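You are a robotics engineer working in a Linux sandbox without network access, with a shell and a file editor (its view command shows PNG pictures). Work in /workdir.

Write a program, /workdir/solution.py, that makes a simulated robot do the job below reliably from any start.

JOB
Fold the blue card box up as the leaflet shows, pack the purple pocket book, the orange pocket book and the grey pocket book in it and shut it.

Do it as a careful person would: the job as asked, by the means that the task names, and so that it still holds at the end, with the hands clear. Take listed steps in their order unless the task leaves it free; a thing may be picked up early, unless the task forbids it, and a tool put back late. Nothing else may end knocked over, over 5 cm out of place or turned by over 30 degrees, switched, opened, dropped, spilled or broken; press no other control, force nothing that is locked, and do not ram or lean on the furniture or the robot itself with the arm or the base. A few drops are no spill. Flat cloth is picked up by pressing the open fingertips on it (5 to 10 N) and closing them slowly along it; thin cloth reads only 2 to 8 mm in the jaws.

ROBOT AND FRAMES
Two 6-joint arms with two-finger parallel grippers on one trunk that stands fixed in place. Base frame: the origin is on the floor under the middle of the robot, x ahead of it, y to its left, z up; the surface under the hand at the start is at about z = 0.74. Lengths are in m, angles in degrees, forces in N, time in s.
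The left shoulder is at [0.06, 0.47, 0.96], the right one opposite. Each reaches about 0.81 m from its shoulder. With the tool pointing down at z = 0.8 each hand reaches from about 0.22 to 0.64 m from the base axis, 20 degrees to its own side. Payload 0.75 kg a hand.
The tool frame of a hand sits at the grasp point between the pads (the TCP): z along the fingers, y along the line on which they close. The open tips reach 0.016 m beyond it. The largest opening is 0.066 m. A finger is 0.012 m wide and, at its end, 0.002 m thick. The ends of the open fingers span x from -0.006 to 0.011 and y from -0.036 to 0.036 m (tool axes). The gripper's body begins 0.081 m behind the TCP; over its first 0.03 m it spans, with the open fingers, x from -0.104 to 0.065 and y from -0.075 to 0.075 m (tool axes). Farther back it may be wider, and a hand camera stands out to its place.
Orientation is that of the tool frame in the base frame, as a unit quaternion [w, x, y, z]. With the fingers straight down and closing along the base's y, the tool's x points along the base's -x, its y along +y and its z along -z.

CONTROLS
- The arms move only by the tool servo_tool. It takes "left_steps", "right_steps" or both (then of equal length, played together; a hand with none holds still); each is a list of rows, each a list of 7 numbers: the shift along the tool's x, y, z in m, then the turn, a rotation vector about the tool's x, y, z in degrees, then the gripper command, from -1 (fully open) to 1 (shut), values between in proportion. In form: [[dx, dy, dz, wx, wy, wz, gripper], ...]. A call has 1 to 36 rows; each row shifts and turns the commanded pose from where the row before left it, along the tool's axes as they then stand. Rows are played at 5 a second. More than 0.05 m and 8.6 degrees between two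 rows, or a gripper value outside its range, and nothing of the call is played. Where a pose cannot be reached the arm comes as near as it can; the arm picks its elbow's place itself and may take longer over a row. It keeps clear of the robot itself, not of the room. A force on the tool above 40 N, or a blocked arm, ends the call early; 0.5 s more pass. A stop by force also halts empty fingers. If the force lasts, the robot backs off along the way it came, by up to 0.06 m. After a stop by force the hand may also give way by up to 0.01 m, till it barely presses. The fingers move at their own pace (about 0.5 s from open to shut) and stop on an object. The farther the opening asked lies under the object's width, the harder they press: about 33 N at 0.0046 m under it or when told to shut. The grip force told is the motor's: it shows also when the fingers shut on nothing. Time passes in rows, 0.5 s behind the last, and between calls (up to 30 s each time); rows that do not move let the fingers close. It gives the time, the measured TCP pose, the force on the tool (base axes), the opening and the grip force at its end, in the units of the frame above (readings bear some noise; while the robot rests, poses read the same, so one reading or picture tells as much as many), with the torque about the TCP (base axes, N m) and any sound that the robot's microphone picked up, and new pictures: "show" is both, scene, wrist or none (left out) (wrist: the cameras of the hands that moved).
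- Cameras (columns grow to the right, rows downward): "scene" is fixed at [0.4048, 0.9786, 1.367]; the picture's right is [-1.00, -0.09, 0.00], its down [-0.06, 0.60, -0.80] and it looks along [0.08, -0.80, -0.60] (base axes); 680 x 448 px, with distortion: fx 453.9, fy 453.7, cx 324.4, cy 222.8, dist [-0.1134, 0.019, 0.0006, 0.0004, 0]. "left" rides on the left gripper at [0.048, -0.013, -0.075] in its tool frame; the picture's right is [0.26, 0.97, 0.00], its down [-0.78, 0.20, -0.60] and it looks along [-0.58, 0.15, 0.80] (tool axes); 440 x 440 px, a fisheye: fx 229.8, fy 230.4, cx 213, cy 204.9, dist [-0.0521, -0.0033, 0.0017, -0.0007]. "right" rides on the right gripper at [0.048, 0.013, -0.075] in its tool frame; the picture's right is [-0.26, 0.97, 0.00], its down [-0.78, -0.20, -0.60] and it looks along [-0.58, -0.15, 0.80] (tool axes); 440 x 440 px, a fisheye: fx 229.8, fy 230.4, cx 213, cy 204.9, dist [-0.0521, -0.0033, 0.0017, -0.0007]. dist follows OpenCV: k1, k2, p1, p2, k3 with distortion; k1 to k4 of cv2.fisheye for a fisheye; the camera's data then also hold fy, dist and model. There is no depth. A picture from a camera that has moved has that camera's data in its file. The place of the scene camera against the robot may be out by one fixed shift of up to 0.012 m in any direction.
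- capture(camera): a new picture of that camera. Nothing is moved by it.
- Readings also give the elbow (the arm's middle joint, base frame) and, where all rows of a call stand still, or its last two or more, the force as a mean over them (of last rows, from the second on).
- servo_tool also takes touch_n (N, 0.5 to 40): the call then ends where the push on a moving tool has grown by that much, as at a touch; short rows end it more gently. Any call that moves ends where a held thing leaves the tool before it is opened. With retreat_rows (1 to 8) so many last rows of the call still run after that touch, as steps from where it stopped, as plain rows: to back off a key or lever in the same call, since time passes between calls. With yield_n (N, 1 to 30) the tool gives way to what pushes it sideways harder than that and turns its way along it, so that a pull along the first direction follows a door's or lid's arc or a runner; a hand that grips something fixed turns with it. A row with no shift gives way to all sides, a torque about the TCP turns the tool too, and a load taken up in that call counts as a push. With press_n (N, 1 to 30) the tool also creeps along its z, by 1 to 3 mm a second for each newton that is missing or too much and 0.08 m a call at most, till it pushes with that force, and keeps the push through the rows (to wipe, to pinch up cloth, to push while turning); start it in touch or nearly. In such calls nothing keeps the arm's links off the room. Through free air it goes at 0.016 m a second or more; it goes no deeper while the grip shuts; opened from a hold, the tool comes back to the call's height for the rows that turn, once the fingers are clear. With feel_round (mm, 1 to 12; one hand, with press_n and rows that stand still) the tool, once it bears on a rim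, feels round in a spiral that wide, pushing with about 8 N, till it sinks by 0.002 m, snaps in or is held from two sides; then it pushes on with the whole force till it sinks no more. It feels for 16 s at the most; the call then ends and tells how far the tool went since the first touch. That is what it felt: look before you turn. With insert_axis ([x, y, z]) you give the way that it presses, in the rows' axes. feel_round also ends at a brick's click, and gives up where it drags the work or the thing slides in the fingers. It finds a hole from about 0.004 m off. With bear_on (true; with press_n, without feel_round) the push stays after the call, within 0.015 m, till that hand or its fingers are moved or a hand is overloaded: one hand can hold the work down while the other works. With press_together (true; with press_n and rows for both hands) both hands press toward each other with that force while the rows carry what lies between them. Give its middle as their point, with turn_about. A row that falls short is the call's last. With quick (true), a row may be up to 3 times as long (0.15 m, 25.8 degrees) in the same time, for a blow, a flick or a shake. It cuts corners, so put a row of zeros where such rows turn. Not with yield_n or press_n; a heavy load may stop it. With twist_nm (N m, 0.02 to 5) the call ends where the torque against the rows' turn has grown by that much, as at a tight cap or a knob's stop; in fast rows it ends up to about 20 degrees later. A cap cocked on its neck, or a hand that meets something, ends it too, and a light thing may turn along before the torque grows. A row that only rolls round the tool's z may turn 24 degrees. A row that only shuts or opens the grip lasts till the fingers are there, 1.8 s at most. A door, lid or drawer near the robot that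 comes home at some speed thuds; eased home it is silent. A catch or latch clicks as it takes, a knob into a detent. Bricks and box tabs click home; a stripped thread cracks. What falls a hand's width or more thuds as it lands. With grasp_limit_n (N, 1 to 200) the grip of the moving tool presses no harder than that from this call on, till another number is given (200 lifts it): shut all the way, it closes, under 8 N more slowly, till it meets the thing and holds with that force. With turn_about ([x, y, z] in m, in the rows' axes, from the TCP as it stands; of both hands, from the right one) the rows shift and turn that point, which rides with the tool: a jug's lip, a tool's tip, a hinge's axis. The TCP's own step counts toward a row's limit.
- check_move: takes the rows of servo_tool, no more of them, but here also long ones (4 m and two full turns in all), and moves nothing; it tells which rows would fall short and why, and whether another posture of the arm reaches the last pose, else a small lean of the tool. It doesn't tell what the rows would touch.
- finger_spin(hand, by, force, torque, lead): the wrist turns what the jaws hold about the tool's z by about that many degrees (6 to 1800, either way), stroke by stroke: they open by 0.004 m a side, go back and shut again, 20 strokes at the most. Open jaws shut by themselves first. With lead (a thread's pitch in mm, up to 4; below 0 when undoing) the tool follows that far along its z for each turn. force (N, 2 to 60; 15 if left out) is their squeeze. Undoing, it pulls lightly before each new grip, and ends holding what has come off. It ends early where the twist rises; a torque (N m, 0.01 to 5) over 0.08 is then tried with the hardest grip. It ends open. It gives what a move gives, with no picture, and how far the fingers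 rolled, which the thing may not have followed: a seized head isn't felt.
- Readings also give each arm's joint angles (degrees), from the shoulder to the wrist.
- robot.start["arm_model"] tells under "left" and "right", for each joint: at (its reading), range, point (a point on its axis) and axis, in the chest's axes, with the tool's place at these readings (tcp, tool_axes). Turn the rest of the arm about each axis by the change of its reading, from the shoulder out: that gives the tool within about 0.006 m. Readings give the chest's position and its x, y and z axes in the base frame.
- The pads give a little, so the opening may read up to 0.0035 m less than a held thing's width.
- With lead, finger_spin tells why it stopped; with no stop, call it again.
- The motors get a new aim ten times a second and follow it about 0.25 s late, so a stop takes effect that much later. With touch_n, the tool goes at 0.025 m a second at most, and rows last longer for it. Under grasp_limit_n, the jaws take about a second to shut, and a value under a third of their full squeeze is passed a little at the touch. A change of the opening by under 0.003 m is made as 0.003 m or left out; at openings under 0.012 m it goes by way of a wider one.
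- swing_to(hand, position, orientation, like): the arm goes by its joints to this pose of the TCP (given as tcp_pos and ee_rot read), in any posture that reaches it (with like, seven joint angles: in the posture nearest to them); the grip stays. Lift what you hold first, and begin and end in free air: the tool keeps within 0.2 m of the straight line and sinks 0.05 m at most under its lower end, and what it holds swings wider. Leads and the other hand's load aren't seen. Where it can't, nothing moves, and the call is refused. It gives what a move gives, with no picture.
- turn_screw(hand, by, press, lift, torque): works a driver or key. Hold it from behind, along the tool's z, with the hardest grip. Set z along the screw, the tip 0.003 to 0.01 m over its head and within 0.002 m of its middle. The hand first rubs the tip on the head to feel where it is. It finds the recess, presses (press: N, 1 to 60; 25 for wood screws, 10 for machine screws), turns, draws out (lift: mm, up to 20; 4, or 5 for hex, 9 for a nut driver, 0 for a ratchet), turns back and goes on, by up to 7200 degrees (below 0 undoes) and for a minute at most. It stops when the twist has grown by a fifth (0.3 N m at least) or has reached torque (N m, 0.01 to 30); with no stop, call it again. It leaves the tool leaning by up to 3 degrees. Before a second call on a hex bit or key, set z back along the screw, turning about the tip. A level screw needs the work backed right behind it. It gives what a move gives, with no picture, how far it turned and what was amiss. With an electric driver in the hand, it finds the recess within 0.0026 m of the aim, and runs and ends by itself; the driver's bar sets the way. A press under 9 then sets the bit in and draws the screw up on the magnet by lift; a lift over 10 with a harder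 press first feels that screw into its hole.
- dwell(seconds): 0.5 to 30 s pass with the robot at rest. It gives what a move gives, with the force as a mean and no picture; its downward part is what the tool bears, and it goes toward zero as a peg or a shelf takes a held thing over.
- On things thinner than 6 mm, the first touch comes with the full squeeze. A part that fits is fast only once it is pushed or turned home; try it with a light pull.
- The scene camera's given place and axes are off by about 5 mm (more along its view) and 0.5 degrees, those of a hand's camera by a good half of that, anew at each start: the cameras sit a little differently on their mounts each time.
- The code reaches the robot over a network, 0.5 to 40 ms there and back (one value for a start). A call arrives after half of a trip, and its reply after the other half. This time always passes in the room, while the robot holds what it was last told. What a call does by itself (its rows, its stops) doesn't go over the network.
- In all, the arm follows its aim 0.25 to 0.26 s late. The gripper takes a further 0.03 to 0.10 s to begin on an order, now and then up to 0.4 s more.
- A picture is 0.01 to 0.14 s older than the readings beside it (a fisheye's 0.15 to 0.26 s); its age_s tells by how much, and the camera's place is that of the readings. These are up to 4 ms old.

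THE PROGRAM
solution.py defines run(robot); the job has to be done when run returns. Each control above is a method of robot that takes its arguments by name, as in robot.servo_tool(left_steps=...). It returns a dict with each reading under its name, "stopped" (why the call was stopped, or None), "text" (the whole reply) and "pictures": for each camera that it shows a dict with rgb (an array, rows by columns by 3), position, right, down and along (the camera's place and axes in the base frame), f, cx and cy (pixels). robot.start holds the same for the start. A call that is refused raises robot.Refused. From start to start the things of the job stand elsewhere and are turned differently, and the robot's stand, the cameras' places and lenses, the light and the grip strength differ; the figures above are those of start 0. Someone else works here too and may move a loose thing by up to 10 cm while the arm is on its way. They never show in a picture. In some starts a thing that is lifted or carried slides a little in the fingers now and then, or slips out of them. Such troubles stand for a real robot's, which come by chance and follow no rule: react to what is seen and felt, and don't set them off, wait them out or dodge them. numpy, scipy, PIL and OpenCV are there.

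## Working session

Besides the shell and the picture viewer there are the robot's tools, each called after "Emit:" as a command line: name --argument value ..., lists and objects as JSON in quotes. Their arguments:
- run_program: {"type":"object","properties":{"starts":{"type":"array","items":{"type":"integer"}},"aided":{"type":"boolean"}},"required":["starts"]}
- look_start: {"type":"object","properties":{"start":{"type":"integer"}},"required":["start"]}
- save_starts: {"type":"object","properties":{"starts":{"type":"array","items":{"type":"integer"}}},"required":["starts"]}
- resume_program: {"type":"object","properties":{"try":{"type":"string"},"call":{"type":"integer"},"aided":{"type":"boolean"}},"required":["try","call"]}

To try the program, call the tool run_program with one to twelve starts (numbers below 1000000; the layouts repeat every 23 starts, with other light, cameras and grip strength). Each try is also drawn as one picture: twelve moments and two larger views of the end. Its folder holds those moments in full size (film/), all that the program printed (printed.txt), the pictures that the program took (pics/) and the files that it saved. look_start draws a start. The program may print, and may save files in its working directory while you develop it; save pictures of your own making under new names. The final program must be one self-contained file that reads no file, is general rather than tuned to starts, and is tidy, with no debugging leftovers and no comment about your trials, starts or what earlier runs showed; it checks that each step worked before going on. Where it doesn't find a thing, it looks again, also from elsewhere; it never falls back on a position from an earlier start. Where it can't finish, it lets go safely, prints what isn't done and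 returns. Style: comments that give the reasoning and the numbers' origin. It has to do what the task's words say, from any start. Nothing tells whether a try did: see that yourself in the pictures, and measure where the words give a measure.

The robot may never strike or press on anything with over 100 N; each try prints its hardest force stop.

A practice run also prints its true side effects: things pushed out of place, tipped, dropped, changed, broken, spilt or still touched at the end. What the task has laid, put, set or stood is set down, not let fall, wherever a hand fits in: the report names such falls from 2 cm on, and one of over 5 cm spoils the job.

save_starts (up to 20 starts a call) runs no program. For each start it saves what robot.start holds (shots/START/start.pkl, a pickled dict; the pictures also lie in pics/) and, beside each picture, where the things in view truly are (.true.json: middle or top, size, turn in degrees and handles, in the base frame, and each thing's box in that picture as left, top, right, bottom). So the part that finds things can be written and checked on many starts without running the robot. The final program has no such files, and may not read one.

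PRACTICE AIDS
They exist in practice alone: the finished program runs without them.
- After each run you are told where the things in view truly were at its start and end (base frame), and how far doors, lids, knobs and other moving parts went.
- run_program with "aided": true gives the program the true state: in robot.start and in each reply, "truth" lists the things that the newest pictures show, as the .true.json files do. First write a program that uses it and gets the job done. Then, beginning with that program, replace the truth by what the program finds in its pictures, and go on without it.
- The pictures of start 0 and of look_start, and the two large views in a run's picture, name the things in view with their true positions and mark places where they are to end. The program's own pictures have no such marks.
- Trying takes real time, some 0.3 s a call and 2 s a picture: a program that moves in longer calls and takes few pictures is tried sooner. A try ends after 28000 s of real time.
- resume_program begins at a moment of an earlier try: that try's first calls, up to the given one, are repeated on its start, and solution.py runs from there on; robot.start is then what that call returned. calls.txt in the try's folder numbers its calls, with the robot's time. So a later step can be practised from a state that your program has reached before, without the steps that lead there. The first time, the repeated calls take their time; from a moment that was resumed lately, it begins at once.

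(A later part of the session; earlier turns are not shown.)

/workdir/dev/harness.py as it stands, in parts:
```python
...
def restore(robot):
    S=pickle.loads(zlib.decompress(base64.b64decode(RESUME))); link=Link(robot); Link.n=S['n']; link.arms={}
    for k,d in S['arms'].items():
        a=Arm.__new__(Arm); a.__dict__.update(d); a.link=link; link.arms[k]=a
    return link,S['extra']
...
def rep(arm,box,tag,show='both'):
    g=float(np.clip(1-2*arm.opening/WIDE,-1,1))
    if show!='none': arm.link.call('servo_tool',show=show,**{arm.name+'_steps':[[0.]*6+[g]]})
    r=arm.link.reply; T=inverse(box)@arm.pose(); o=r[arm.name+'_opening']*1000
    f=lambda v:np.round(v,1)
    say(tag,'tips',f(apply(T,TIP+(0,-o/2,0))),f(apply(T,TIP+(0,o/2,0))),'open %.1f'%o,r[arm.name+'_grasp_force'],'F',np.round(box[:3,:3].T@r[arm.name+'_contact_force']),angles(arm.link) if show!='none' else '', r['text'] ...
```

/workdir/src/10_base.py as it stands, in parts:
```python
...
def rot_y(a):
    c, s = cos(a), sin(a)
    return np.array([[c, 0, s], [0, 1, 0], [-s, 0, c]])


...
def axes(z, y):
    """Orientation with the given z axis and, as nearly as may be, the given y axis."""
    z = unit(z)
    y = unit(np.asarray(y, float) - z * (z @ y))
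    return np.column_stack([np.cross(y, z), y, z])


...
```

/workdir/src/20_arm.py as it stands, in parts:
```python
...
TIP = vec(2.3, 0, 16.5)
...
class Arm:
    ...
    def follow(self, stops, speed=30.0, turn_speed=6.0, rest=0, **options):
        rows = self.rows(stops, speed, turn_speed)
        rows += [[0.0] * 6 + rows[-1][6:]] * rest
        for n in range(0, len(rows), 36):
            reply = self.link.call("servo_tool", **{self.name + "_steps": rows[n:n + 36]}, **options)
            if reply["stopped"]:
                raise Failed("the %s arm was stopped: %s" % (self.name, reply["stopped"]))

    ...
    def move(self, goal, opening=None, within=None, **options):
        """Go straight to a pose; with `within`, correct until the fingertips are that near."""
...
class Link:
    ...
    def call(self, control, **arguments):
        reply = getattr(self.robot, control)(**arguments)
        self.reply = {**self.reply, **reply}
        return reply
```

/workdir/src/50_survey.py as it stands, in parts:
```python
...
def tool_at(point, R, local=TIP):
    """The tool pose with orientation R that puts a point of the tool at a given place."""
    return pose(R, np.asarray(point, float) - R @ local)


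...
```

Emit:
resume_program --try "007_start4" --call 16 --aided true

```text
start 4: the program ran to its end; ended at 68 s after 31 calls; force stops 0; side effects: book box is still touched; picture: runs/009_start4/film.png
truly, at the start (base frame, m): blue card box middle [0.367, 0.157, 0.741], turned -74.0 degrees; purple pocket book middle [0.413, -0.101, 0.748], turned 72.0 degrees; blue card box inside top [0.369, 0.157, 0.743], turned -74.0 degrees; orange pocket book middle [0.335, -0.221, 0.748], turned 152.0 degrees; grey pocket book middle [0.337, -0.456, 0.748], turned 105.0 degrees; blue card box right front ear middle [0.318, 0.006, 0.741], turned to -0.0 degrees (shut 90.0, open 0.0); blue card box right side middle [0.404, 0.031, 0.741], turned to 0.0 degrees (shut 90.0, open 0.0); blue card box front wall middle [0.283, 0.132, 0.741], turned to -0.0 degrees (shut 90.0, open 0.0); blue card box wall top middle [0.256, 0.124, 0.741], turned to -0.0 degrees (shut 90.0, open 0.0); blue card box inner wall middle [0.231, 0.117, 0.741], turned to -0.0 degrees (shut 90.0, open 0.0); blue card box right back ear middle [0.488, 0.056, 0.741], turned to 0.0 degrees (shut 90.0, open 0.0); blue card box back wall middle [0.452, 0.182, 0.741], turned to -0.0 degrees (shut 90.0, open 0.0); blue card box left front ear middle [0.244, 0.257, 0.741], turned to -0.0 degrees (shut 90.0, open 0.0); blue card box left side middle [0.33, 0.282, 0.741], turned to 0.0 degrees (shut 90.0, open 0.0); letter i block middle [0.245, -0.217, 0.752], turned -88.0 degrees; blue card box right lid wing middle [0.568, 0.091, 0.741], turned to 0.0 degrees (shut 90.0, open 0.0)
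truly, at the end (base frame, m): blue card box middle [0.371, 0.154, 0.742], turned -74.0 degrees; purple pocket book middle [0.413, -0.101, 0.748], turned 72.0 degrees; blue card box inside top [0.372, 0.154, 0.743], turned -74.0 degrees; orange pocket book middle [0.335, -0.221, 0.748], turned 152.0 degrees; grey pocket book middle [0.337, -0.456, 0.748], turned 105.0 degrees; blue card box left side middle [0.335, 0.279, 0.742], turned to 0.1 degrees (shut 90.0, open 0.0); blue card box left back ear middle [0.419, 0.303, 0.742], turned to 0.0 degrees (shut 90.0, open 0.0); blue card box left front ear middle [0.248, 0.254, 0.742], turned to 0.1 degrees (shut 90.0, open 0.0); blue card box back wall middle [0.456, 0.178, 0.742], turned to -0.0 degrees (shut 90.0, open 0.0); blue card box front wall middle [0.286, 0.129, 0.742], turned to 0.2 degrees (shut 90.0, open 0.0); blue card box wall top middle [0.259, 0.122, 0.742], turned to -0.0 degrees (shut 90.0, open 0.0); blue card box left lid wing middle [0.505, 0.317, 0.742], turned to 0.0 degrees (shut 90.0, open 0.0); blue card box inner wall middle [0.234, 0.115, 0.742], turned to -0.0 degrees (shut 90.0, open 0.0); blue card box lid middle [0.535, 0.201, 0.742], turned to 0.0 degrees (shut 90.0, open 0.0); blue card box right side middle [0.407, 0.028, 0.742], turned to 0.0 degrees (shut 90.0, open 0.0); blue card box right back ear middle [0.491, 0.052, 0.742], turned to 0.0 degrees (shut 90.0, open 0.0)
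truly, parts that move: blue card box right front ear turns from 90 (shut) to 0 (open) degrees: -0 at the start, -0 to -0 on the way, -0 at the end; blue card box right side turns from 90 (shut) to 0 (open) degrees: 0 at the start, 0 to 0 on the way, 0 at the end; blue card box front wall turns from 90 (shut) to 0 (open) degrees: -0 at the start, -0 to 0.2 on the way, 0.2 at the end; blue card box wall top turns from 90 (shut) to 0 (open) degrees: -0 at the start, -0 to -0 on the way, -0 at the end; blue card box inner wall turns from 90 (shut) to 0 (open) degrees: -0 at the start, -0 to -0 on the way, -0 at the end; blue card box right back ear turns from 90 (shut) to 0 (open) degrees: 0 at the start, 0 to 0 on the way, 0 at the end; blue card box back wall turns from 90 (shut) to 0 (open) degrees: -0 at the start, -0 to -0 on the way, -0 at the end; blue card box left front ear turns from 90 (shut) to 0 (open) degrees: -0 at the start, -0 to 0.1 on the way, 0.1 at the end
```

```bash
cd /workdir; ls runs | tail -1; cat $(ls -d runs/* | tail -1)/out.txt
```

```text
009_start4
#23 above tips [-103.3   -1.8    5.3] [-162.1   -1.3    3.5] open 58.9 0.1 F [1. 1. 1.]  | box [0.367, 0.157, 0.741] -74 tilt 0 
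#24 z4 tips [-104.1   -0.7    3.5] [-163.    -1.1    1.9] open 58.9 0.0 F [-1. -0.  2.]  
#25 z2 tips [-103.5   -0.8    2.6] [-162.3   -0.4    0.7] open 58.8 0.0 F [-1. -0.  5.]  
#26 z0 tips [-103.1   -0.4    2.5] [-161.6    0.1    0.6] open 58.5 0.1 F [-4. -4. 16.]  
#27 z-2 tips [-103.1   -0.5    2.5] [-161.4   -0.     0.6] open 58.3 0.1 F [-5. -4. 20.]  
#29 o56 tips [-100.9    1.2    2.6] [-155.7    1.7    0.3] open 54.8 0.0 F [-8. -5. 14.]  | box [0.37, 0.155, 0.741] -74 tilt 0 
#31 o52 tips [-100.4    1.9    2.7] [-151.5    2.2    0.4] open 51.2 0.2 F [-8. -6. 14.]  | box [0.37, 0.154, 0.741] -74 tilt 0 
#33 phi3 tips [-99.2   2.6   2.8] [-150.4    2.6    4.8] open 51.3 0.0 F [-6. -5. 12.]  | box [0.372, 0.154, 0.741] -74 tilt 0 
#35 phi10 tips [-99.1   3.1   3. ] [-146.4    3.    10.9] open 47.9 0.0 F [-5. -4. 13.]  | box [0.372, 0.154, 0.741] -74 tilt 0 
#37 phi20 tips [-98.5   3.4   3.5] [-143.7    2.9   19.3] open 47.9 0.0 F [-4. -3. 11.]  | box [0.372, 0.153, 0.741] -74 tilt 0 
#39 phi30 tips [-98.5   3.8   3.7] [-140.     3.2   27.2] open 47.7 0.1 F [-2. -2. 11.]  | box [0.372, 0.153, 0.741] -74 tilt 0 
#41 phi40 tips [-98.4   3.4   4. ] [-135.3    2.9   34.3] open 47.7 0.0 F [-2. -1. 11.]  | box [0.372, 0.153, 0.741] -74 tilt 0 
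#43 phi50 tips [-98.2   3.4   4.4] [-128.8    2.7   40.5] open 47.3 0.1 F [-4. -1. 11.]  | box [0.372, 0.153, 0.741] -74 tilt 0 
#45 open tips [-98.4   2.9   4.2] [-140.     3.2   52.6] open 63.9 0.1 F [6. 4. 2.]  | box [0.371, 0.153, 0.742] -74 tilt 0 
#47 later tips [-98.9   2.7   4.2] [-140.5    3.    52.6] open 63.8 0.1 F [8. 3. 3.]  | box [0.371, 0.154, 0.742] -74 tilt 0 
```

```bash
cd /workdir && ls && wc -l src/* dev/* && cat src/10_base.py src/20_arm.py
```

```text
L.py
cam.py
dev
fin0.py
fin1.py
fit0.py
fit1.py
fit2.py
fit3.py
fit4.py
fit5.py
mk.py
pics
runs
sheet.py
shots
solution.py
src
start0
v
      116 src/10_base.py
      176 src/20_arm.py
       47 src/30_cam.py
      140 src/40_blank.py
       44 src/50_survey.py
   180587 dev/blankavg.npy
       30 dev/e1.py
       17 dev/e2.py
       11 dev/e3.py
       13 dev/e4.py
       17 dev/e5.py
        8 dev/e6.py
       12 dev/e7.py
   512714 dev/fit004.pkl
       41 dev/harness.py
       77 dev/lib0.py
       12 dev/q0.pkl
       12 dev/q13.pkl
       18 dev/q2.pkl
        6 dev/rep.py
   694098 total
import cv2
import numpy as np
from scipy.ndimage import map_coordinates
from scipy.spatial.transform import Rotation

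# Lengths are in mm and angles in degrees throughout; only the robot's calls use metres.
TABLE = 740.0
X, Y, Z = np.eye(3)


class Failed(Exception):
    """A step that did not work and cannot be repaired."""


def vec(*values):
    return np.array(values, float)


def unit(v):
    return np.asarray(v, float) / np.linalg.norm(v)


def sin(a):
    return np.sin(np.radians(a))


def cos(a):
    return np.cos(np.radians(a))


def atan2(y, x):
    return np.degrees(np.arctan2(y, x))


def wrap(a):
    return (a + 180.0) % 360.0 - 180.0


def rot_x(a):
    c, s = cos(a), sin(a)
    return np.array([[1, 0, 0], [0, c, -s], [0, s, c]])


def rot_y(a):
    c, s = cos(a), sin(a)
    return np.array([[c, 0, s], [0, 1, 0], [-s, 0, c]])


def rot_z(a):
    c, s = cos(a), sin(a)
    return np.array([[c, -s, 0], [s, c, 0], [0, 0, 1]])


def rot(turn):
    return cv2.Rodrigues(np.radians(np.asarray(turn, float)))[0]


def turn_of(R):
    return np.degrees(Rotation.from_matrix(R).as_rotvec())


def pose(R=np.eye(3), p=(0, 0, 0)):
    T = np.eye(4)
    T[:3, :3], T[:3, 3] = R, p
    return T


def inverse(T):
    return pose(T[:3, :3].T, -T[:3, :3].T @ T[:3, 3])


def apply(T, points):
    return np.asarray(points, float) @ T[:3, :3].T + T[:3, 3]


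def about(point, R):
    """The turn R about a point."""
    return pose(R, point - R @ point)


def on_table(x, y, yaw):
    return pose(rot_z(yaw), (x, y, TABLE))


def yaw_of(T):
    return atan2(T[1, 0], T[0, 0])


def blend(A, B, u):
    turn = turn_of(A[:3, :3].T @ B[:3, :3])
    return pose(A[:3, :3] @ rot(turn * u), A[:3, 3] + (B[:3, 3] - A[:3, 3]) * u)


def apart(A, B):
    """Distance and angle between two poses."""
    return np.linalg.norm(A[:3, 3] - B[:3, 3]), np.linalg.norm(turn_of(A[:3, :3].T @ B[:3, :3]))


def axes(z, y):
    """Orientation with the given z axis and, as nearly as may be, the given y axis."""
    z = unit(z)
    y = unit(np.asarray(y, float) - z * (z @ y))
    return np.column_stack([np.cross(y, z), y, z])


def gauss_newton(residuals, x, rounds=5, robust=3.0):
    """Least squares on whitened residuals; those beyond `robust` sigma count less and less."""
    x = np.array(x, float)
    for n in range(rounds):
        e = residuals(x)
        J = np.column_stack([(residuals(x + d) - e) / 1e-3 for d in 1e-3 * np.eye(len(x))])
        w = 1 / (1 + (e / robust) ** 2) if n > 1 else np.ones(len(e))
        x -= np.linalg.solve(J.T @ (J * w[:, None]), J.T @ (w * e))
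    return x


# ------------------------------------------------------------------------------------------ arms

# Link lengths and joint ranges as robot.start["arm_model"] gives them. The upper arm is cranked.
UPPER_ARM, CRANK, FOREARM, HAND = 305.85, 11.227, 300.0, 199.7
JOINT_MIN = vec(-175, -104, 2, -175, -105, -175)
JOINT_MAX = vec(175, 70, 178, 175, 126, 175)
WIDE = 66.0
# The middle of a fingertip's end in the tool frame, and the corner of it that the camera sees,
# which lies 1.8 mm outside the gripping face.
TIP = vec(2.3, 0, 16.5)
TIP_CORNER = vec(7.4, 1.8, 17.0)
# Friction makes each joint rest this far behind its command; at the shoulder it grows with the
# load. Shoulder and elbow also sag under the arm's weight (degrees, and degrees per N m).
PLAY = vec(0.12, 0.05, 0.38, 0.2, 0.26, 0.2)
PLAY_PER_LOAD = vec(0, 0.09, 0, 0, 0, 0)
SAG_PER_LOAD = vec(0, 0.1, 0.1, 0.3, 0.3, 0)


class Arm:
    """One arm: its kinematics, the errors of its readings, and moves that allow for friction."""

    def __init__(self, link, name):
        self.link, self.name = link, name
        self.sign = 1 if name == "right" else -1
        self.shoulder = vec(60, -470 * self.sign, 960)
        self.offsets = np.zeros(6)      # true joint angles minus their readings
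        self.bias = np.zeros((2, 6))    # lag not yet in the model, moving down and moving up
        self.heading = np.zeros(6)      # the way each joint last moved
        self.opening = link.reply[name + "_opening"] * 1000
        self.command = self.reading() - self.lag(self.reading(), self.heading)
        picture = link.reply["pictures"][name]
        self.given_mount = inverse(self.forward(self.reading())) @ Camera(picture).pose
        self.mount = self.given_mount

    def chain(self, q):
        """The tool's pose, the elbow, the wrist and the six joint axes."""
        turret = rot_z(self.sign * q[0])
        elbow = self.shoulder + UPPER_ARM * (turret @ rot_y(q[1] + CRANK))[:, 2]
        forearm = turret @ rot_y(q[1] + q[2])
        wrist = elbow + FOREARM * forearm[:, 2]
        rolled = forearm @ rot_z(self.sign * q[3])
        R = rolled @ rot_y(q[4]) @ rot_z(self.sign * q[5])
        joint_axes = np.array([self.sign * Z, turret[:, 1], turret[:, 1],
                               self.sign * forearm[:, 2], rolled[:, 1], self.sign * R[:, 2]])
        return pose(R, wrist + HAND * R[:, 2]), elbow, wrist, joint_axes

    def forward(self, q):
        return self.chain(q)[0]

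    def joints(self, T, near=None):
        """Joint angles for a tool pose, elbow up; None if it is too far away."""
        w = T[:3, 3] - HAND * T[:3, 2] - self.shoulder
        d = np.linalg.norm(w)
        if not 20 < d < UPPER_ARM + FOREARM - 0.1:
            return None
        yaw, slope = atan2(w[1], w[0]), atan2(np.hypot(w[0], w[1]), w[2])
        upper = slope - np.degrees(np.arccos((UPPER_ARM**2 + d * d - FOREARM**2) / (2 * UPPER_ARM * d)))
        fore = slope + np.degrees(np.arccos((FOREARM**2 + d * d - UPPER_ARM**2) / (2 * FOREARM * d)))
        M = (rot_z(yaw) @ rot_y(fore)).T @ T[:3, :3]
        pitch = np.degrees(np.arccos(np.clip(M[2, 2], -1, 1)))
        roll, spin = self.sign * atan2(M[1, 2], M[0, 2]), self.sign * atan2(M[2, 1], -M[2, 0])
        first = [self.sign * yaw, upper - CRANK, fore - upper + CRANK]
        options = [vec(*first, roll, pitch, spin), vec(*first, roll + 180, -pitch, spin + 180)]
        if near is None:
            return options[0]
        return min((near + wrap(q - near) for q in options), key=lambda q: np.abs(q - near).sum())

    def reading(self):
        """The joint readings, sharpened with the TCP position, which is told more finely."""
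        reply = self.link.reply
        q = np.delete(np.array(reply[self.name + "_joint angles"], float), 2)
        T, elbow, wrist, joint_axes = self.chain(q)
        pivots = np.array([self.shoulder, self.shoulder, elbow, wrist, wrist, wrist])
        J = np.radians(np.cross(joint_axes, T[:3, 3] - pivots)).T
        miss = np.array(reply[self.name + "_tcp_pos"]) * 1000 - T[:3, 3]
        return q + np.linalg.solve(J.T @ J + 4 * np.eye(6), J.T @ miss)

    def pose(self):
        """Where the tool truly is."""
        return self.forward(self.reading() + self.offsets)

    def lag(self, q, heading):
        """Reading minus command for joints that came to rest moving the given way."""
        T, elbow, wrist, joint_axes = self.chain(q)
        pivots = np.array([self.shoulder, self.shoulder, elbow, wrist, wrist, wrist])
        load = np.zeros(6)
        # Upper arm, forearm and hand: rough masses in kg, their centres, the joints that bear them.
        for mass, centre, n in ((0.8, 0.3 * self.shoulder + 0.7 * elbow, 2),
                                (0.75, 0.45 * elbow + 0.55 * wrist, 3),
                                (0.9, wrist + T[:3, :3] @ vec(-20, 0, 80), 6)):
            load[:n] += (joint_axes * np.cross(centre - pivots, -0.00981 * mass * Z)).sum(1)[:n]
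        bias = self.bias[0] * (1 - heading) / 2 + self.bias[1] * (1 + heading) / 2
        return SAG_PER_LOAD * load - heading * (PLAY + PLAY_PER_LOAD * np.abs(load)) + bias

    def rows(self, stops, speed, turn_speed):
        """Rows that take the true tool through (pose, opening) stops; speeds are per row."""
        q = self.reading()
        here, opening = self.forward(q + self.offsets), self.opening
        rows = []
        for goal, goal_opening in stops:
            goal_opening = opening if goal_opening is None else goal_opening
            distance, angle = apart(here, goal)
            count = int(max(1, np.ceil(distance / speed), np.ceil(angle / turn_speed)))
            for n in range(1, count + 1):
                aim = self.joints(blend(here, goal, n / count), q + self.offsets)
                if aim is None:
                    raise Failed("a pose is out of the %s arm's reach" % self.name)
                aim = aim - self.offsets
                # A joint that has next to nothing to do stays put, held by its friction.
                moves = np.abs(aim - q) > 0.05
                self.heading = np.where(moves, np.sign(aim - q), self.heading)
                command = np.where(moves, aim - self.lag(aim, self.heading), self.command)
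                q = np.where(moves, aim, q)
                grip = np.clip(1 - 2 * (opening + (goal_opening - opening) * n / count) / WIDE, -1, 1)
                step = inverse(self.forward(self.command)) @ self.forward(command)
                shift, turn = step[:3, 3] / 1000, turn_of(step[:3, :3])
                parts = int(max(1, np.ceil(np.linalg.norm(shift) / 0.049), np.ceil(np.linalg.norm(turn) / 8.5)))
                for part in range(parts):
                    along = rot(turn * part / parts).T @ shift / parts
                    rows.append([float(v) for v in (*along, *turn / parts, grip)])
                self.command = command
            here, opening = goal, goal_opening
        self.opening = opening
        return rows

    def follow(self, stops, speed=30.0, turn_speed=6.0, rest=0, **options):
        rows = self.rows(stops, speed, turn_speed)
        rows += [[0.0] * 6 + rows[-1][6:]] * rest
        for n in range(0, len(rows), 36):
            reply = self.link.call("servo_tool", **{self.name + "_steps": rows[n:n + 36]}, **options)
            if reply["stopped"]:
                raise Failed("the %s arm was stopped: %s" % (self.name, reply["stopped"]))

    def learn_lag(self):
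        """After a move through free air, what is left of the error belongs to the lag."""
        q = self.reading()
        left = np.clip(q - self.command - self.lag(q, self.heading), -0.5, 0.5)
        for j, way in enumerate(self.heading):
            if way:
                self.bias[int(way > 0), j] += 0.6 * left[j]
                self.bias[int(way < 0), j] += 0.15 * left[j]

    def move(self, goal, opening=None, within=None, **options):
        """Go straight to a pose; with `within`, correct until the fingertips are that near."""
        self.follow([(goal, opening)], rest=1, **options)
        self.learn_lag()
        for _ in range(4 if within else 0):
            if np.linalg.norm(apply(self.pose(), TIP) - apply(goal, TIP)) < within:
                break
            self.follow([(goal, None)], rest=1)
            self.learn_lag()

    def look(self):
        """A picture from the hand's camera, placed where the calibration puts it."""
        # The picture is up to 0.26 s old, so the arm first comes fully to rest.
        grip = float(np.clip(1 - 2 * self.opening / WIDE, -1, 1))
        reply = self.link.call("servo_tool", show="wrist", **{self.name + "_steps": [[0.0] * 6 + [grip]]})
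        camera = Camera(reply["pictures"][self.name])
        camera.joints = self.reading()
        camera.opening = reply[self.name + "_opening"] * 1000
        camera.pose = self.pose() @ self.mount
        return camera


class Link:
    """The robot's calls, keeping the latest readings."""

    def __init__(self, robot):
        self.robot, self.reply = robot, robot.start

    def call(self, control, **arguments):
        reply = getattr(self.robot, control)(**arguments)
        self.reply = {**self.reply, **reply}
        return reply
```

```bash
cd /workdir && cat src/30_cam.py src/40_blank.py src/50_survey.py
```

```text
# --------------------------------------------------------------------------------------- cameras

class Camera:
    """A picture together with the camera that took it."""

    def __init__(self, picture):
        self.rgb = np.asarray(picture["rgb"], np.float32)
        u, _, v = np.linalg.svd(np.column_stack([picture[k] for k in ("right", "down", "along")]))
        self.pose = pose(u @ v, np.array(picture["position"]) * 1000)
        self.focal = vec(picture["f"], picture.get("fy", picture["f"]))
        self.centre = vec(picture["cx"], picture["cy"])
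        self.dist = np.r_[picture.get("dist", []), np.zeros(5)]
        self.fisheye = picture.get("model") == "fisheye"

    def project(self, points, T=None):
        T = self.pose if T is None else T
        x, y, z = np.moveaxis((np.asarray(points, float) - T[:3, 3]) @ T[:3, :3], -1, 0)
        k = self.dist
        if self.fisheye:
            r = np.hypot(x, y) + 1e-9
            t = np.minimum(np.arctan2(r, z), 1.5)
            t2 = t * t
            s = t * (1 + t2 * (k[0] + t2 * (k[1] + t2 * (k[2] + t2 * k[3])))) / r
            u, v = x * s, y * s
        else:
            x, y = x / np.maximum(z, 1.0), y / np.maximum(z, 1.0)
            r2 = np.minimum(x * x + y * y, 2.0)
            s = 1 + r2 * (k[0] + r2 * (k[1] + r2 * k[4]))
            u = x * s + 2 * k[2] * x * y + k[3] * (r2 + 2 * x * x)
            v = y * s + k[2] * (r2 + 2 * y * y) + 2 * k[3] * x * y
        return np.stack([u, v], -1) * self.focal + self.centre

    def sample(self, image, pixels):
        return map_coordinates(image, [pixels[..., 1], pixels[..., 0]], order=1)

    def plan_view(self, frame, low, high, step):
        """The picture laid on the xy plane of a frame; rows run along y, columns along x."""
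        gx, gy = np.meshgrid(np.arange(low[0], high[0], step), np.arange(low[1], high[1], step))
        pixels = self.project(apply(frame, np.stack([gx, gy, 0 * gx], -1))).astype(np.float32)
        return cv2.remap(self.rgb, pixels[..., 0], pixels[..., 1], cv2.INTER_LINEAR)


def blueness(rgb):
    """About +0.3 on the card, -0.35 on the wood and 0 on grey and black, in any light."""
    return (rgb[..., 2] - rgb[..., 0]) / (rgb.sum(-1) + 20)


# --------------------------------------------------------------------------------- the flat blank

# The box frame has its origin on the table under the middle of the base, x along the base's long
# side and y towards the lid. The outline (right half) was measured in hand camera pictures.
CARD = 3.0
HALF_OUTLINE = [(0, -165.3), (42, -165.3), (43, -168.2), (75, -168.2), (76, -165.3), (101, -165.3),
                (104.2, -119), (106.2, -112), (106.2, -64), (109.8, -64), (109.8, -120.7),
                (143.5, -120.7), (153, -100), (153, -61), (154.8, -61), (154.8, 61), (152.8, 61),
                (152.8, 95.3), (143.2, 116), (110, 116), (110, 64), (106.2, 64), (106.2, 112),
                (102.2, 112), (102.2, 117.5), (115, 122.4), (126.7, 134.7), (137.2, 151.8),
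                (142, 164.5), (142, 207.8), (102.2, 222.8), (102.2, 230), (96.3, 230), (86.3, 269.1),
                (0, 269.1)]
OUTLINE = np.array(HALF_OUTLINE + [(-x, y) for x, y in HALF_OUTLINE[-2:0:-1]], float)
SLOTS = [np.array([(x, -60), (x, -55.3), (x + 36, -55.3), (x + 36, -60)]) for x in (41, -77)]


def edge_samples(polygon, spacing=3.0):
    """Points along the longer edges of an anticlockwise polygon, with their outward normals."""
    points, normals = [], []
    for a, b in zip(polygon, np.roll(polygon, -1, 0)):
        length = np.linalg.norm(b - a)
        if length >= 12:
            t = (b - a) / length
            for s in np.arange(3, length - 2.9, spacing):
                points.append([*(a + t * s), CARD])
                normals.append([t[1], -t[0], 0])
    return np.array(points), np.array(normals)


BLANK_EDGE, BLANK_NORMAL = (np.vstack(part) for part in zip(*map(edge_samples, [OUTLINE] + SLOTS)))


def match_blank(camera, centre, reach, yaws):
    """The place of the flat blank that best explains a picture's blue and wood, and its score."""
    step, half = 5.0, 300.0
    low, high = centre - reach - half, centre + reach + half
    blue = blueness(camera.plan_view(on_table(0, 0, 0), low, high + 1, step))
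    evidence = (blue > 0.12).astype(np.float32) - (blue < -0.15)
    size = int(2 * half / step) + 1
    best = (-np.inf, None)
    for yaw in yaws:
        mask = np.zeros((size, size), np.uint8)
        corners = (OUTLINE @ rot_z(yaw)[:2, :2].T + half) / step
        cv2.fillPoly(mask, [np.round(corners * 16).astype(np.int32)], 1, shift=4)
        template = 2.0 * mask - cv2.dilate(mask, np.ones((9, 9)))
        score = cv2.matchTemplate(evidence, template.astype(np.float32), cv2.TM_CCORR)
        row, column = np.unravel_index(np.argmax(score), score.shape)
        if score[row, column] / mask.sum() > best[0]:
            best = (score[row, column] / mask.sum(), on_table(*(low + half + step * vec(column, row)), yaw))
    return best


def nudged(T, x):
    """A pose shifted by x[:3] and turned about its own origin by x[3:], both in outer axes."""
    return pose(rot(x[3:6]) @ T[:3, :3], T[:3, 3] + x[:3])


def fit_blank(camera, start, radii=(20, 12, 6, 4, 3, 3)):
    """Fit the camera's pose in the box frame to the flat blank's outline.

    Returns the pose, its information matrix and the number of edge points that agree with it."""
    contrast = camera.rgb[..., 2] - camera.rgb[..., 0]
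    brightness = camera.rgb.sum(-1) + 20
    T, index = start, np.arange(len(BLANK_EDGE))
    for radius in radii:
        pixels = camera.project(BLANK_EDGE, T)
        tangent = camera.project(BLANK_EDGE + np.cross(Z, BLANK_NORMAL), T) - pixels
        normal = tangent[:, ::-1] * [1, -1] / (np.linalg.norm(tangent, axis=1)[:, None] + 1e-9)
        normal *= np.sign(((camera.project(BLANK_EDGE + BLANK_NORMAL, T) - pixels) * normal).sum(1))[:, None]
        # Along each normal, the steepest step from blue card to bright wood.
        s = np.arange(-radius - 2, radius + 2.01, 0.5)
        line = pixels[:, None] + normal[:, None] * s[None, :, None]
        c, b = camera.sample(contrast, line), camera.sample(brightness, line) + 1e-3
        fall = c[:, 2:-6] - c[:, 6:-2]
        fits = (c[:, :-8] > 0.1 * b[:, :-8]) & (c[:, 8:] < -0.12 * b[:, 8:]) & (b[:, 8:] > 100)
        k = np.argmax(fall * fits * (1 - 0.3 * np.abs(s[4:-4]) / radius), 1)
        found = fits[index, k] & (k > 0) & (k < fall.shape[1] - 1) & (fall[index, k] > 20)
        k = np.clip(k, 1, fall.shape[1] - 2)
        before, peak, after = fall[index, k - 1], fall[index, k], fall[index, k + 1]
        offset = s[4:-4][k] + 0.5 * np.clip(0.5 * (before - after) / np.minimum(before - 2 * peak + after, -1e-6), -1, 1)
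        J = np.column_stack([((camera.project(BLANK_EDGE, nudged(T, d)) - pixels) * normal).sum(1) / 0.01
                             for d in 0.01 * np.eye(6)])
        damping = np.diag([0.003] * 3 + [0.02] * 3) * radius
        x = np.zeros(6)
        for n in range(8):
            weight = found / (1 + ((offset - J @ x) / max(0.4, 0.6 * radius / (2 + n))) ** 2)
            x = np.linalg.solve(J.T @ (J * weight[:, None]) + damping, J.T @ (weight * offset))
        T = nudged(T, x)
    return T, J.T @ (J * weight[:, None]), int((found & (np.abs(offset - J @ x) < 0.7)).sum())


def tip_corners(opening):
    return np.array([TIP_CORNER * (1, side, 1) + (0, side * opening / 2, 0) for side in (-1, 1)])


def find_tips(camera, mount):
    """The topmost pixels of the two fingertips, where they stand against the blue card."""
    blurred = cv2.GaussianBlur(camera.rgb, (0, 0), 0.8)
    found = []
    for corner in tip_corners(camera.opening):
        x0, y0 = (camera.project(corner, mount) - (25, 35)).astype(int)
        patch = cv2.resize(blurred[y0:y0 + 70, x0:x0 + 50], None, fx=4, fy=4, interpolation=cv2.INTER_CUBIC)
        if blueness(patch[:20]).min() < 0.05:
            continue
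        contrast = patch[..., 2] - patch[..., 0]
        finger = contrast < (np.percentile(contrast[:40], 50) + np.percentile(contrast, 2)) / 2
        count, labels = cv2.connectedComponents(finger.astype(np.uint8))
        touching = labels[-1][labels[-1] > 0]
        if len(touching):
            rows, columns = np.nonzero(labels == np.bincount(touching).argmax())
            top = vec(columns[rows <= rows.min() + 1].mean(), rows.min())
            if 8 < top[0] < 192 and top[1] > 20:
                found.append((corner, (top + 0.5) / 4 - 0.5 + (x0, y0)))
    return found


def calibrate(arm, views, tips, box):
    """Joint offsets, camera mount and the blank's place that best explain all views of it."""
    whiten = [np.linalg.cholesky(np.linalg.inv(np.linalg.inv(info) + np.diag([0.04] * 3 + [0.0025] * 3))).T
              for _, _, info in views]

    def unpack(x):
        mount = pose(arm.given_mount[:3, :3] @ rot(x[9:12]), arm.given_mount[:3, 3] + x[6:9])
        return x[:6], mount, on_table(*(box[:2, 3] + x[12:14]), yaw_of(box) + x[14])

    def residuals(x):
        offsets, mount, place = unpack(x)
        # The errors to be expected, from the robot's description.
        out = [x / vec(1, 1, 1, 4, 4, 4, 4, 4, 4, 0.4, 0.4, 0.4, 30, 30, 5)]
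        for (camera, seen, _), W in zip(views, whiten):
            T = inverse(place) @ arm.forward(camera.joints + offsets) @ mount
            out.append(W @ np.r_[T[:3, 3] - seen[:3, 3], turn_of(T[:3, :3] @ seen[:3, :3].T)])
        out += [(views[0][0].project(corner, mount) - pixel) / 0.6 for corner, pixel in tips]
        return np.concatenate(out)

    x = gauss_newton(residuals, np.zeros(15))
    arm.offsets, arm.mount, place = unpack(x)
    return place, np.sqrt(np.mean(residuals(x) ** 2))


# ------------------------------------------------------------------- finding the blank, calibrating

DOWN = axes(-Z, Y)


def tool_at(point, R, local=TIP):
    """The tool pose with orientation R that puts a point of the tool at a given place."""
    return pose(R, np.asarray(point, float) - R @ local)


def reachable(arm, T, margin=4.0):
    q = arm.joints(T)
    return q is not None and (q > JOINT_MIN + margin).all() and (q < JOINT_MAX - margin).all() and q[4] > 12


def view_blank(arm, box):
    """One picture of the flat blank, with the camera's pose in the box frame as fitted to it."""
    camera = arm.look()
    _, rough = match_blank(camera, box[:2, 3], vec(60, 60), yaw_of(box) + np.arange(-12, 13, 2))
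    seen, info, agreeing = fit_blank(camera, inverse(rough) @ camera.pose)
    return (camera, seen, info) if agreeing > 120 else None


def survey(arm, box):
    """Look at the blank from several postures and calibrate the arm on it."""
    middle = apply(box, (0, 25, 0))
    heading = rot_z(atan2(*(middle - arm.shoulder)[1::-1]))
    views, tips = [], []
    # Lean of the tool (about the radial and the tangential axis), its spin, its distance.
    for lean, spin, distance in (((0, 0), 0, 200), ((0, -30), 0, 190), ((35, 0), -60, 160), ((0, 15), -85, 130),
                                 ((-35, 0), 0, 160), ((-20, -15), 85, 150), ((0, 15), 60, 130), ((0, 0), 0, 100)):
        R = heading @ rot((*lean, 0)) @ rot_z(spin) @ DOWN
        T = tool_at(middle, R, vec(-10, 0, distance))
        if reachable(arm, T):
            arm.move(T, 50, speed=45, turn_speed=8)
            view = view_blank(arm, box)
            if view:
                views.append(view)
                tips += find_tips(view[0], arm.mount)
    box, misfit = calibrate(arm, views, tips, box)
    say(len(views), len(tips), misfit, arm.offsets, arm.mount[:3, 3], box[:3, 3], yaw_of(box))
    return box
```

```bash
cd /workdir && cat dev/harness.py mk.py L.py sheet.py dev/e7.py; cat runs/009_start4/out.txt
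```

```text
# ---- dev harness
import pickle, traceback, base64, zlib, time
np.set_printoptions(precision=2,suppress=True,linewidth=170)
LOG=[];OUT=[];STATES={}
def say(*a): OUT.append('#%d '%Link.n+' '.join(str(x) for x in a))
Link.n=0
_call=Link.call
def _logged(self,control,**kw):
    r=_call(self,control,**kw); Link.n+=1
    LOG.append(dict(n=Link.n,control=control,kw=kw,r=r,arms={k:dict(off=a.offsets,mount=a.mount,cmd=a.command) for k,a in getattr(self,'arms',{}).items()}))
    return r
Link.call=_logged
_ai=Arm.__init__
def _arm_init(self,link,name):
    _ai(self,link,name); link.__dict__.setdefault('arms',{})[name]=self
Arm.__init__=_arm_init
def tru(link):
    return {t['name'].replace('blue card box','').strip() or 'box':t for t in link.reply.get('truth',[])}
SHORT={'left side':'LS','right side':'RS','left front ear':'LFE','right front ear':'RFE','left back ear':'LBE','right back ear':'RBE','front wall':'FW','wall top':'WT','inner wall':'IW','back wall':'BW','lid':'LID','lid flap':'FL','left lid wing':'LW','right lid wing':'RW'}
def angles(link):
    T=tru(link); s=' '.join('%s=%g'%(v,T[k]['now']) for k,v in SHORT.items() if k in T and abs(T[k]['now'])>0.4)
    b=T.get('box')
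    return s+(' | box %s %g tilt %s'%(b['centre'],b['yaw'],b.get('tilt')) if b else ' | no box')
def checkpoint(name,link,**extra):
    STATES[name]=dict(n=Link.n,arms={k:{a:b for a,b in v.__dict__.items() if a!='link'} for k,v in link.arms.items()},extra=extra)
    STATES[name]=pickle.loads(pickle.dumps(STATES[name])); say('checkpoint',name)
def restore(robot):
    S=pickle.loads(zlib.decompress(base64.b64decode(RESUME))); link=Link(robot); Link.n=S['n']; link.arms={}
    for k,d in S['arms'].items():
        a=Arm.__new__(Arm); a.__dict__.update(d); a.link=link; link.arms[k]=a
    return link,S['extra']
def run(robot):
    try: main(robot)
    except Exception: say(traceback.format_exc()); print(traceback.format_exc()[-600:])
    pickle.dump(LOG,open('log.pkl','wb')); pickle.dump(STATES,open('states.pkl','wb')); open('out.txt','w').write('\n'.join(OUT)+'\n')
def rep(arm,box,tag,show='both'):
    g=float(np.clip(1-2*arm.opening/WIDE,-1,1))
    if show!='none': arm.link.call('servo_tool',show=show,**{arm.name+'_steps':[[0.]*6+[g]]})
    r=arm.link.reply; T=inverse(box)@arm.pose(); o=r[arm.name+'_opening']*1000
    f=lambda v:np.round(v,1)
    say(tag,'tips',f(apply(T,TIP+(0,-o/2,0))),f(apply(T,TIP+(0,o/2,0))),'open %.1f'%o,r[arm.name+'_grasp_force'],'F',np.round(box[:3,:3].T@r[arm.name+'_contact_force']),angles(arm.link) if show!='none' else '', r['text'][r['text'].find('sound'):][:60] if 'sound' in r['text'] else '')
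import sys,glob,pickle,base64,zlib
# mk.py experiment [run_dir checkpoint]
s=''.join(open(f).read() for f in sorted(glob.glob('src/*.py')))+open('dev/harness.py').read()
if len(sys.argv)>2:
    S=pickle.load(open(f'runs/{sys.argv[2]}/states.pkl','rb'))[sys.argv[3]]
    s+='RESUME=%r\n'%base64.b64encode(zlib.compress(pickle.dumps(S))); print('resume',sys.argv[2],'call',S['n'])
else: s+='RESUME=None\n'
open('solution.py','w').write(s+open(sys.argv[1]).read())
import glob
exec(''.join(open(f).read() for f in sorted(glob.glob('/workdir/src/*.py')))+open('/workdir/dev/harness.py').read())
import json
def last(): return sorted(glob.glob('/workdir/runs/*'))[-1]
def truth0(i):
    T={}
    for c in ['scene','left','right']:
        for t in json.load(open(f'/workdir/shots/{i}/pics/000_{c}.true.json'))['things']: T[t['name'].replace('blue card box','').strip() or 'box']=t
    return T
def start(i): return pickle.load(open(f'/workdir/shots/{i}/start.pkl','rb'))
import sys
from PIL import Image
def sheet(files,out,cols,scale=1.0):
    ims=[Image.open(f).convert('RGB') for f in files]
    w=max(i.width for i in ims);h=max(i.height for i in ims)
    w=int(w*scale);h=int(h*scale)
    rows=(len(ims)+cols-1)//cols
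    S=Image.new('RGB',(w*cols,h*rows))
    for k,i in enumerate(ims):
        S.paste(i.resize((int(i.width*scale),int(i.height*scale)),Image.LANCZOS),((k%cols)*w,(k//cols)*h))
    S.save(out)
if __name__=='__main__':
    sheet(sys.argv[4:],sys.argv[1],int(sys.argv[2]),float(sys.argv[3]))
def main(robot):
    link,ex=restore(robot); L=link.arms['left']; box=ex['box']
    # left side: A (tool -y) on the base, B (tool +y) at the edge
    def P(x,z,phi,o):
        R=rot_y(phi)@axes(-Z,-X)
        return box@tool_at((x,0,z),R,TIP+(0,-o/2,0))
    L.move(P(-102,40,-2,60),60); L.move(P(-102,6,-2,60),within=0.7); rep(L,box,'above')
    for z in (4,2,0,-2): L.follow([(P(-102,z,-2,60),None)],rest=1); rep(L,box,'z%g'%z,'none')
    for o in (56,52): L.follow([(P(-102,-2,-2,o),o)],rest=2); rep(L,box,'o%g'%o)
    for phi,o in ((3,52),(10,49),(20,49),(30,49),(40,49),(50,46)): L.follow([(P(-102,-2,phi,o),o)],turn_speed=2,rest=1); rep(L,box,'phi%g'%phi)
    L.follow([(P(-102,-2,50,64),64)],rest=3); rep(L,box,'open')
    link.call('dwell',seconds=10); rep(L,box,'later')
#23 above tips [-103.3   -1.8    5.3] [-162.1   -1.3    3.5] open 58.9 0.1 F [1. 1. 1.]  | box [0.367, 0.157, 0.741] -74 tilt 0 
#24 z4 tips [-104.1   -0.7    3.5] [-163.    -1.1    1.9] open 58.9 0.0 F [-1. -0.  2.]  
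#25 z2 tips [-103.5   -0.8    2.6] [-162.3   -0.4    0.7] open 58.8 0.0 F [-1. -0.  5.]  
#26 z0 tips [-103.1   -0.4    2.5] [-161.6    0.1    0.6] open 58.5 0.1 F [-4. -4. 16.]  
#27 z-2 tips [-103.1   -0.5    2.5] [-161.4   -0.     0.6] open 58.3 0.1 F [-5. -4. 20.]  
#29 o56 tips [-100.9    1.2    2.6] [-155.7    1.7    0.3] open 54.8 0.0 F [-8. -5. 14.]  | box [0.37, 0.155, 0.741] -74 tilt 0 
#31 o52 tips [-100.4    1.9    2.7] [-151.5    2.2    0.4] open 51.2 0.2 F [-8. -6. 14.]  | box [0.37, 0.154, 0.741] -74 tilt 0 
#33 phi3 tips [-99.2   2.6   2.8] [-150.4    2.6    4.8] open 51.3 0.0 F [-6. -5. 12.]  | box [0.372, 0.154, 0.741] -74 tilt 0 
#35 phi10 tips [-99.1   3.1   3. ] [-146.4    3.    10.9] open 47.9 0.0 F [-5. -4. 13.]  | box [0.372, 0.154, 0.741] -74 tilt 0 
#37 phi20 tips [-98.5   3.4   3.5] [-143.7    2.9   19.3] open 47.9 0.0 F [-4. -3. 11.]  | box [0.372, 0.153, 0.741] -74 tilt 0 
#39 phi30 tips [-98.5   3.8   3.7] [-140.     3.2   27.2] open 47.7 0.1 F [-2. -2. 11.]  | box [0.372, 0.153, 0.741] -74 tilt 0 
#41 phi40 tips [-98.4   3.4   4. ] [-135.3    2.9   34.3] open 47.7 0.0 F [-2. -1. 11.]  | box [0.372, 0.153, 0.741] -74 tilt 0 
#43 phi50 tips [-98.2   3.4   4.4] [-128.8    2.7   40.5] open 47.3 0.1 F [-4. -1. 11.]  | box [0.372, 0.153, 0.741] -74 tilt 0 
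#45 open tips [-98.4   2.9   4.2] [-140.     3.2   52.6] open 63.9 0.1 F [6. 4. 2.]  | box [0.371, 0.153, 0.742] -74 tilt 0 
#47 later tips [-98.9   2.7   4.2] [-140.5    3.    52.6] open 63.8 0.1 F [8. 3. 3.]  | box [0.371, 0.154, 0.742] -74 tilt 0 
```

```bash
cd /workdir && ls runs/009_start4 runs/009_start4/pics | head -80; cat start0/pics/000_scene.json | head -50
```

```text
runs/009_start4:
calls.txt
film
film.png
log.pkl
out.txt
pics
printed.txt
solution.py
states.pkl

runs/009_start4/pics:
021_left.json
021_left.png
029_left.json
029_left.png
029_scene.json
029_scene.png
035_left.json
035_left.png
035_scene.json
035_scene.png
037_left.json
037_left.png
037_scene.json
037_scene.png
039_left.json
039_left.png
039_scene.json
039_scene.png
041_left.json
041_left.png
041_scene.json
041_scene.png
043_left.json
043_left.png
043_scene.json
043_scene.png
045_left.json
045_left.png
045_scene.json
045_scene.png
047_left.json
047_left.png
047_scene.json
047_scene.png
049_left.json
049_left.png
049_scene.json
049_scene.png
051_left.json
051_left.png
051_scene.json
051_scene.png
054_left.json
054_left.png
054_scene.json
054_scene.png
{"position": [0.4048, 0.9786, 1.367], "right": [-0.9955, -0.0945, 0.0], "down": [-0.0566, 0.5963, -0.8008], "along": [0.0756, -0.7972, -0.599], "f": 453.9, "cx": 324.4, "cy": 222.8, "fy": 453.7, "dist": [-0.1134, 0.019, 0.0006, 0.0004, 0], "model": "radial", "age_s": 0.056}
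```

View /workdir/start0/pics/000_scene.png

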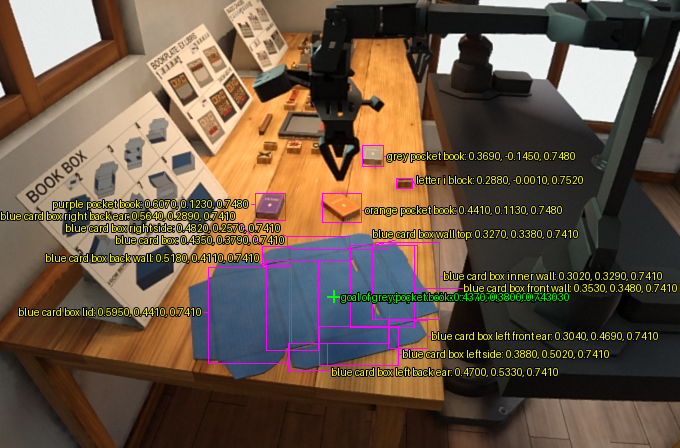

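```bash
cd /workdir && cat > dev/e8.py <<'EOF'
def main(robot):
    link,ex=restore(robot); L=link.arms['left']; box=ex['box']
    # left side: A (tool -y) on the base, B (tool +y) at the edge
    def P(x,z,phi,o):
        R=rot_y(phi)@axes(-Z,-X)
        return box@tool_at((x,0,z),R,TIP+(0,-o/2,0))
    L.move(P(-102,40,-2,60),60); L.move(P(-102,6,-2,60),within=0.7); rep(L,box,'above')
    for z in (3,0.5): L.follow([(P(-102,z,-2,60),None)],rest=1); rep(L,box,'z%g'%z,'none')
    for o in (54,50,46): L.follow([(P(-102,0.5,-2,o),o)],rest=2); rep(L,box,'o%g'%o)
    for phi,o in ((2,46),(8,46),(15,46),(25,46),(25,40),(20,30),(10,20),(0,10),(0,0)): L.follow([(P(-102,0.5,phi,o),o)],turn_speed=2,rest=1); rep(L,box,'phi%g'%phi)
    L.follow([(P(-102,0.5,0,64),64)],rest=3); rep(L,box,'open')
    link.call('dwell',seconds=10); rep(L,box,'later')
EOF
python3 mk.py dev/e8.py 007_start4 cal
```

```text
resume 007_start4 call 16
```

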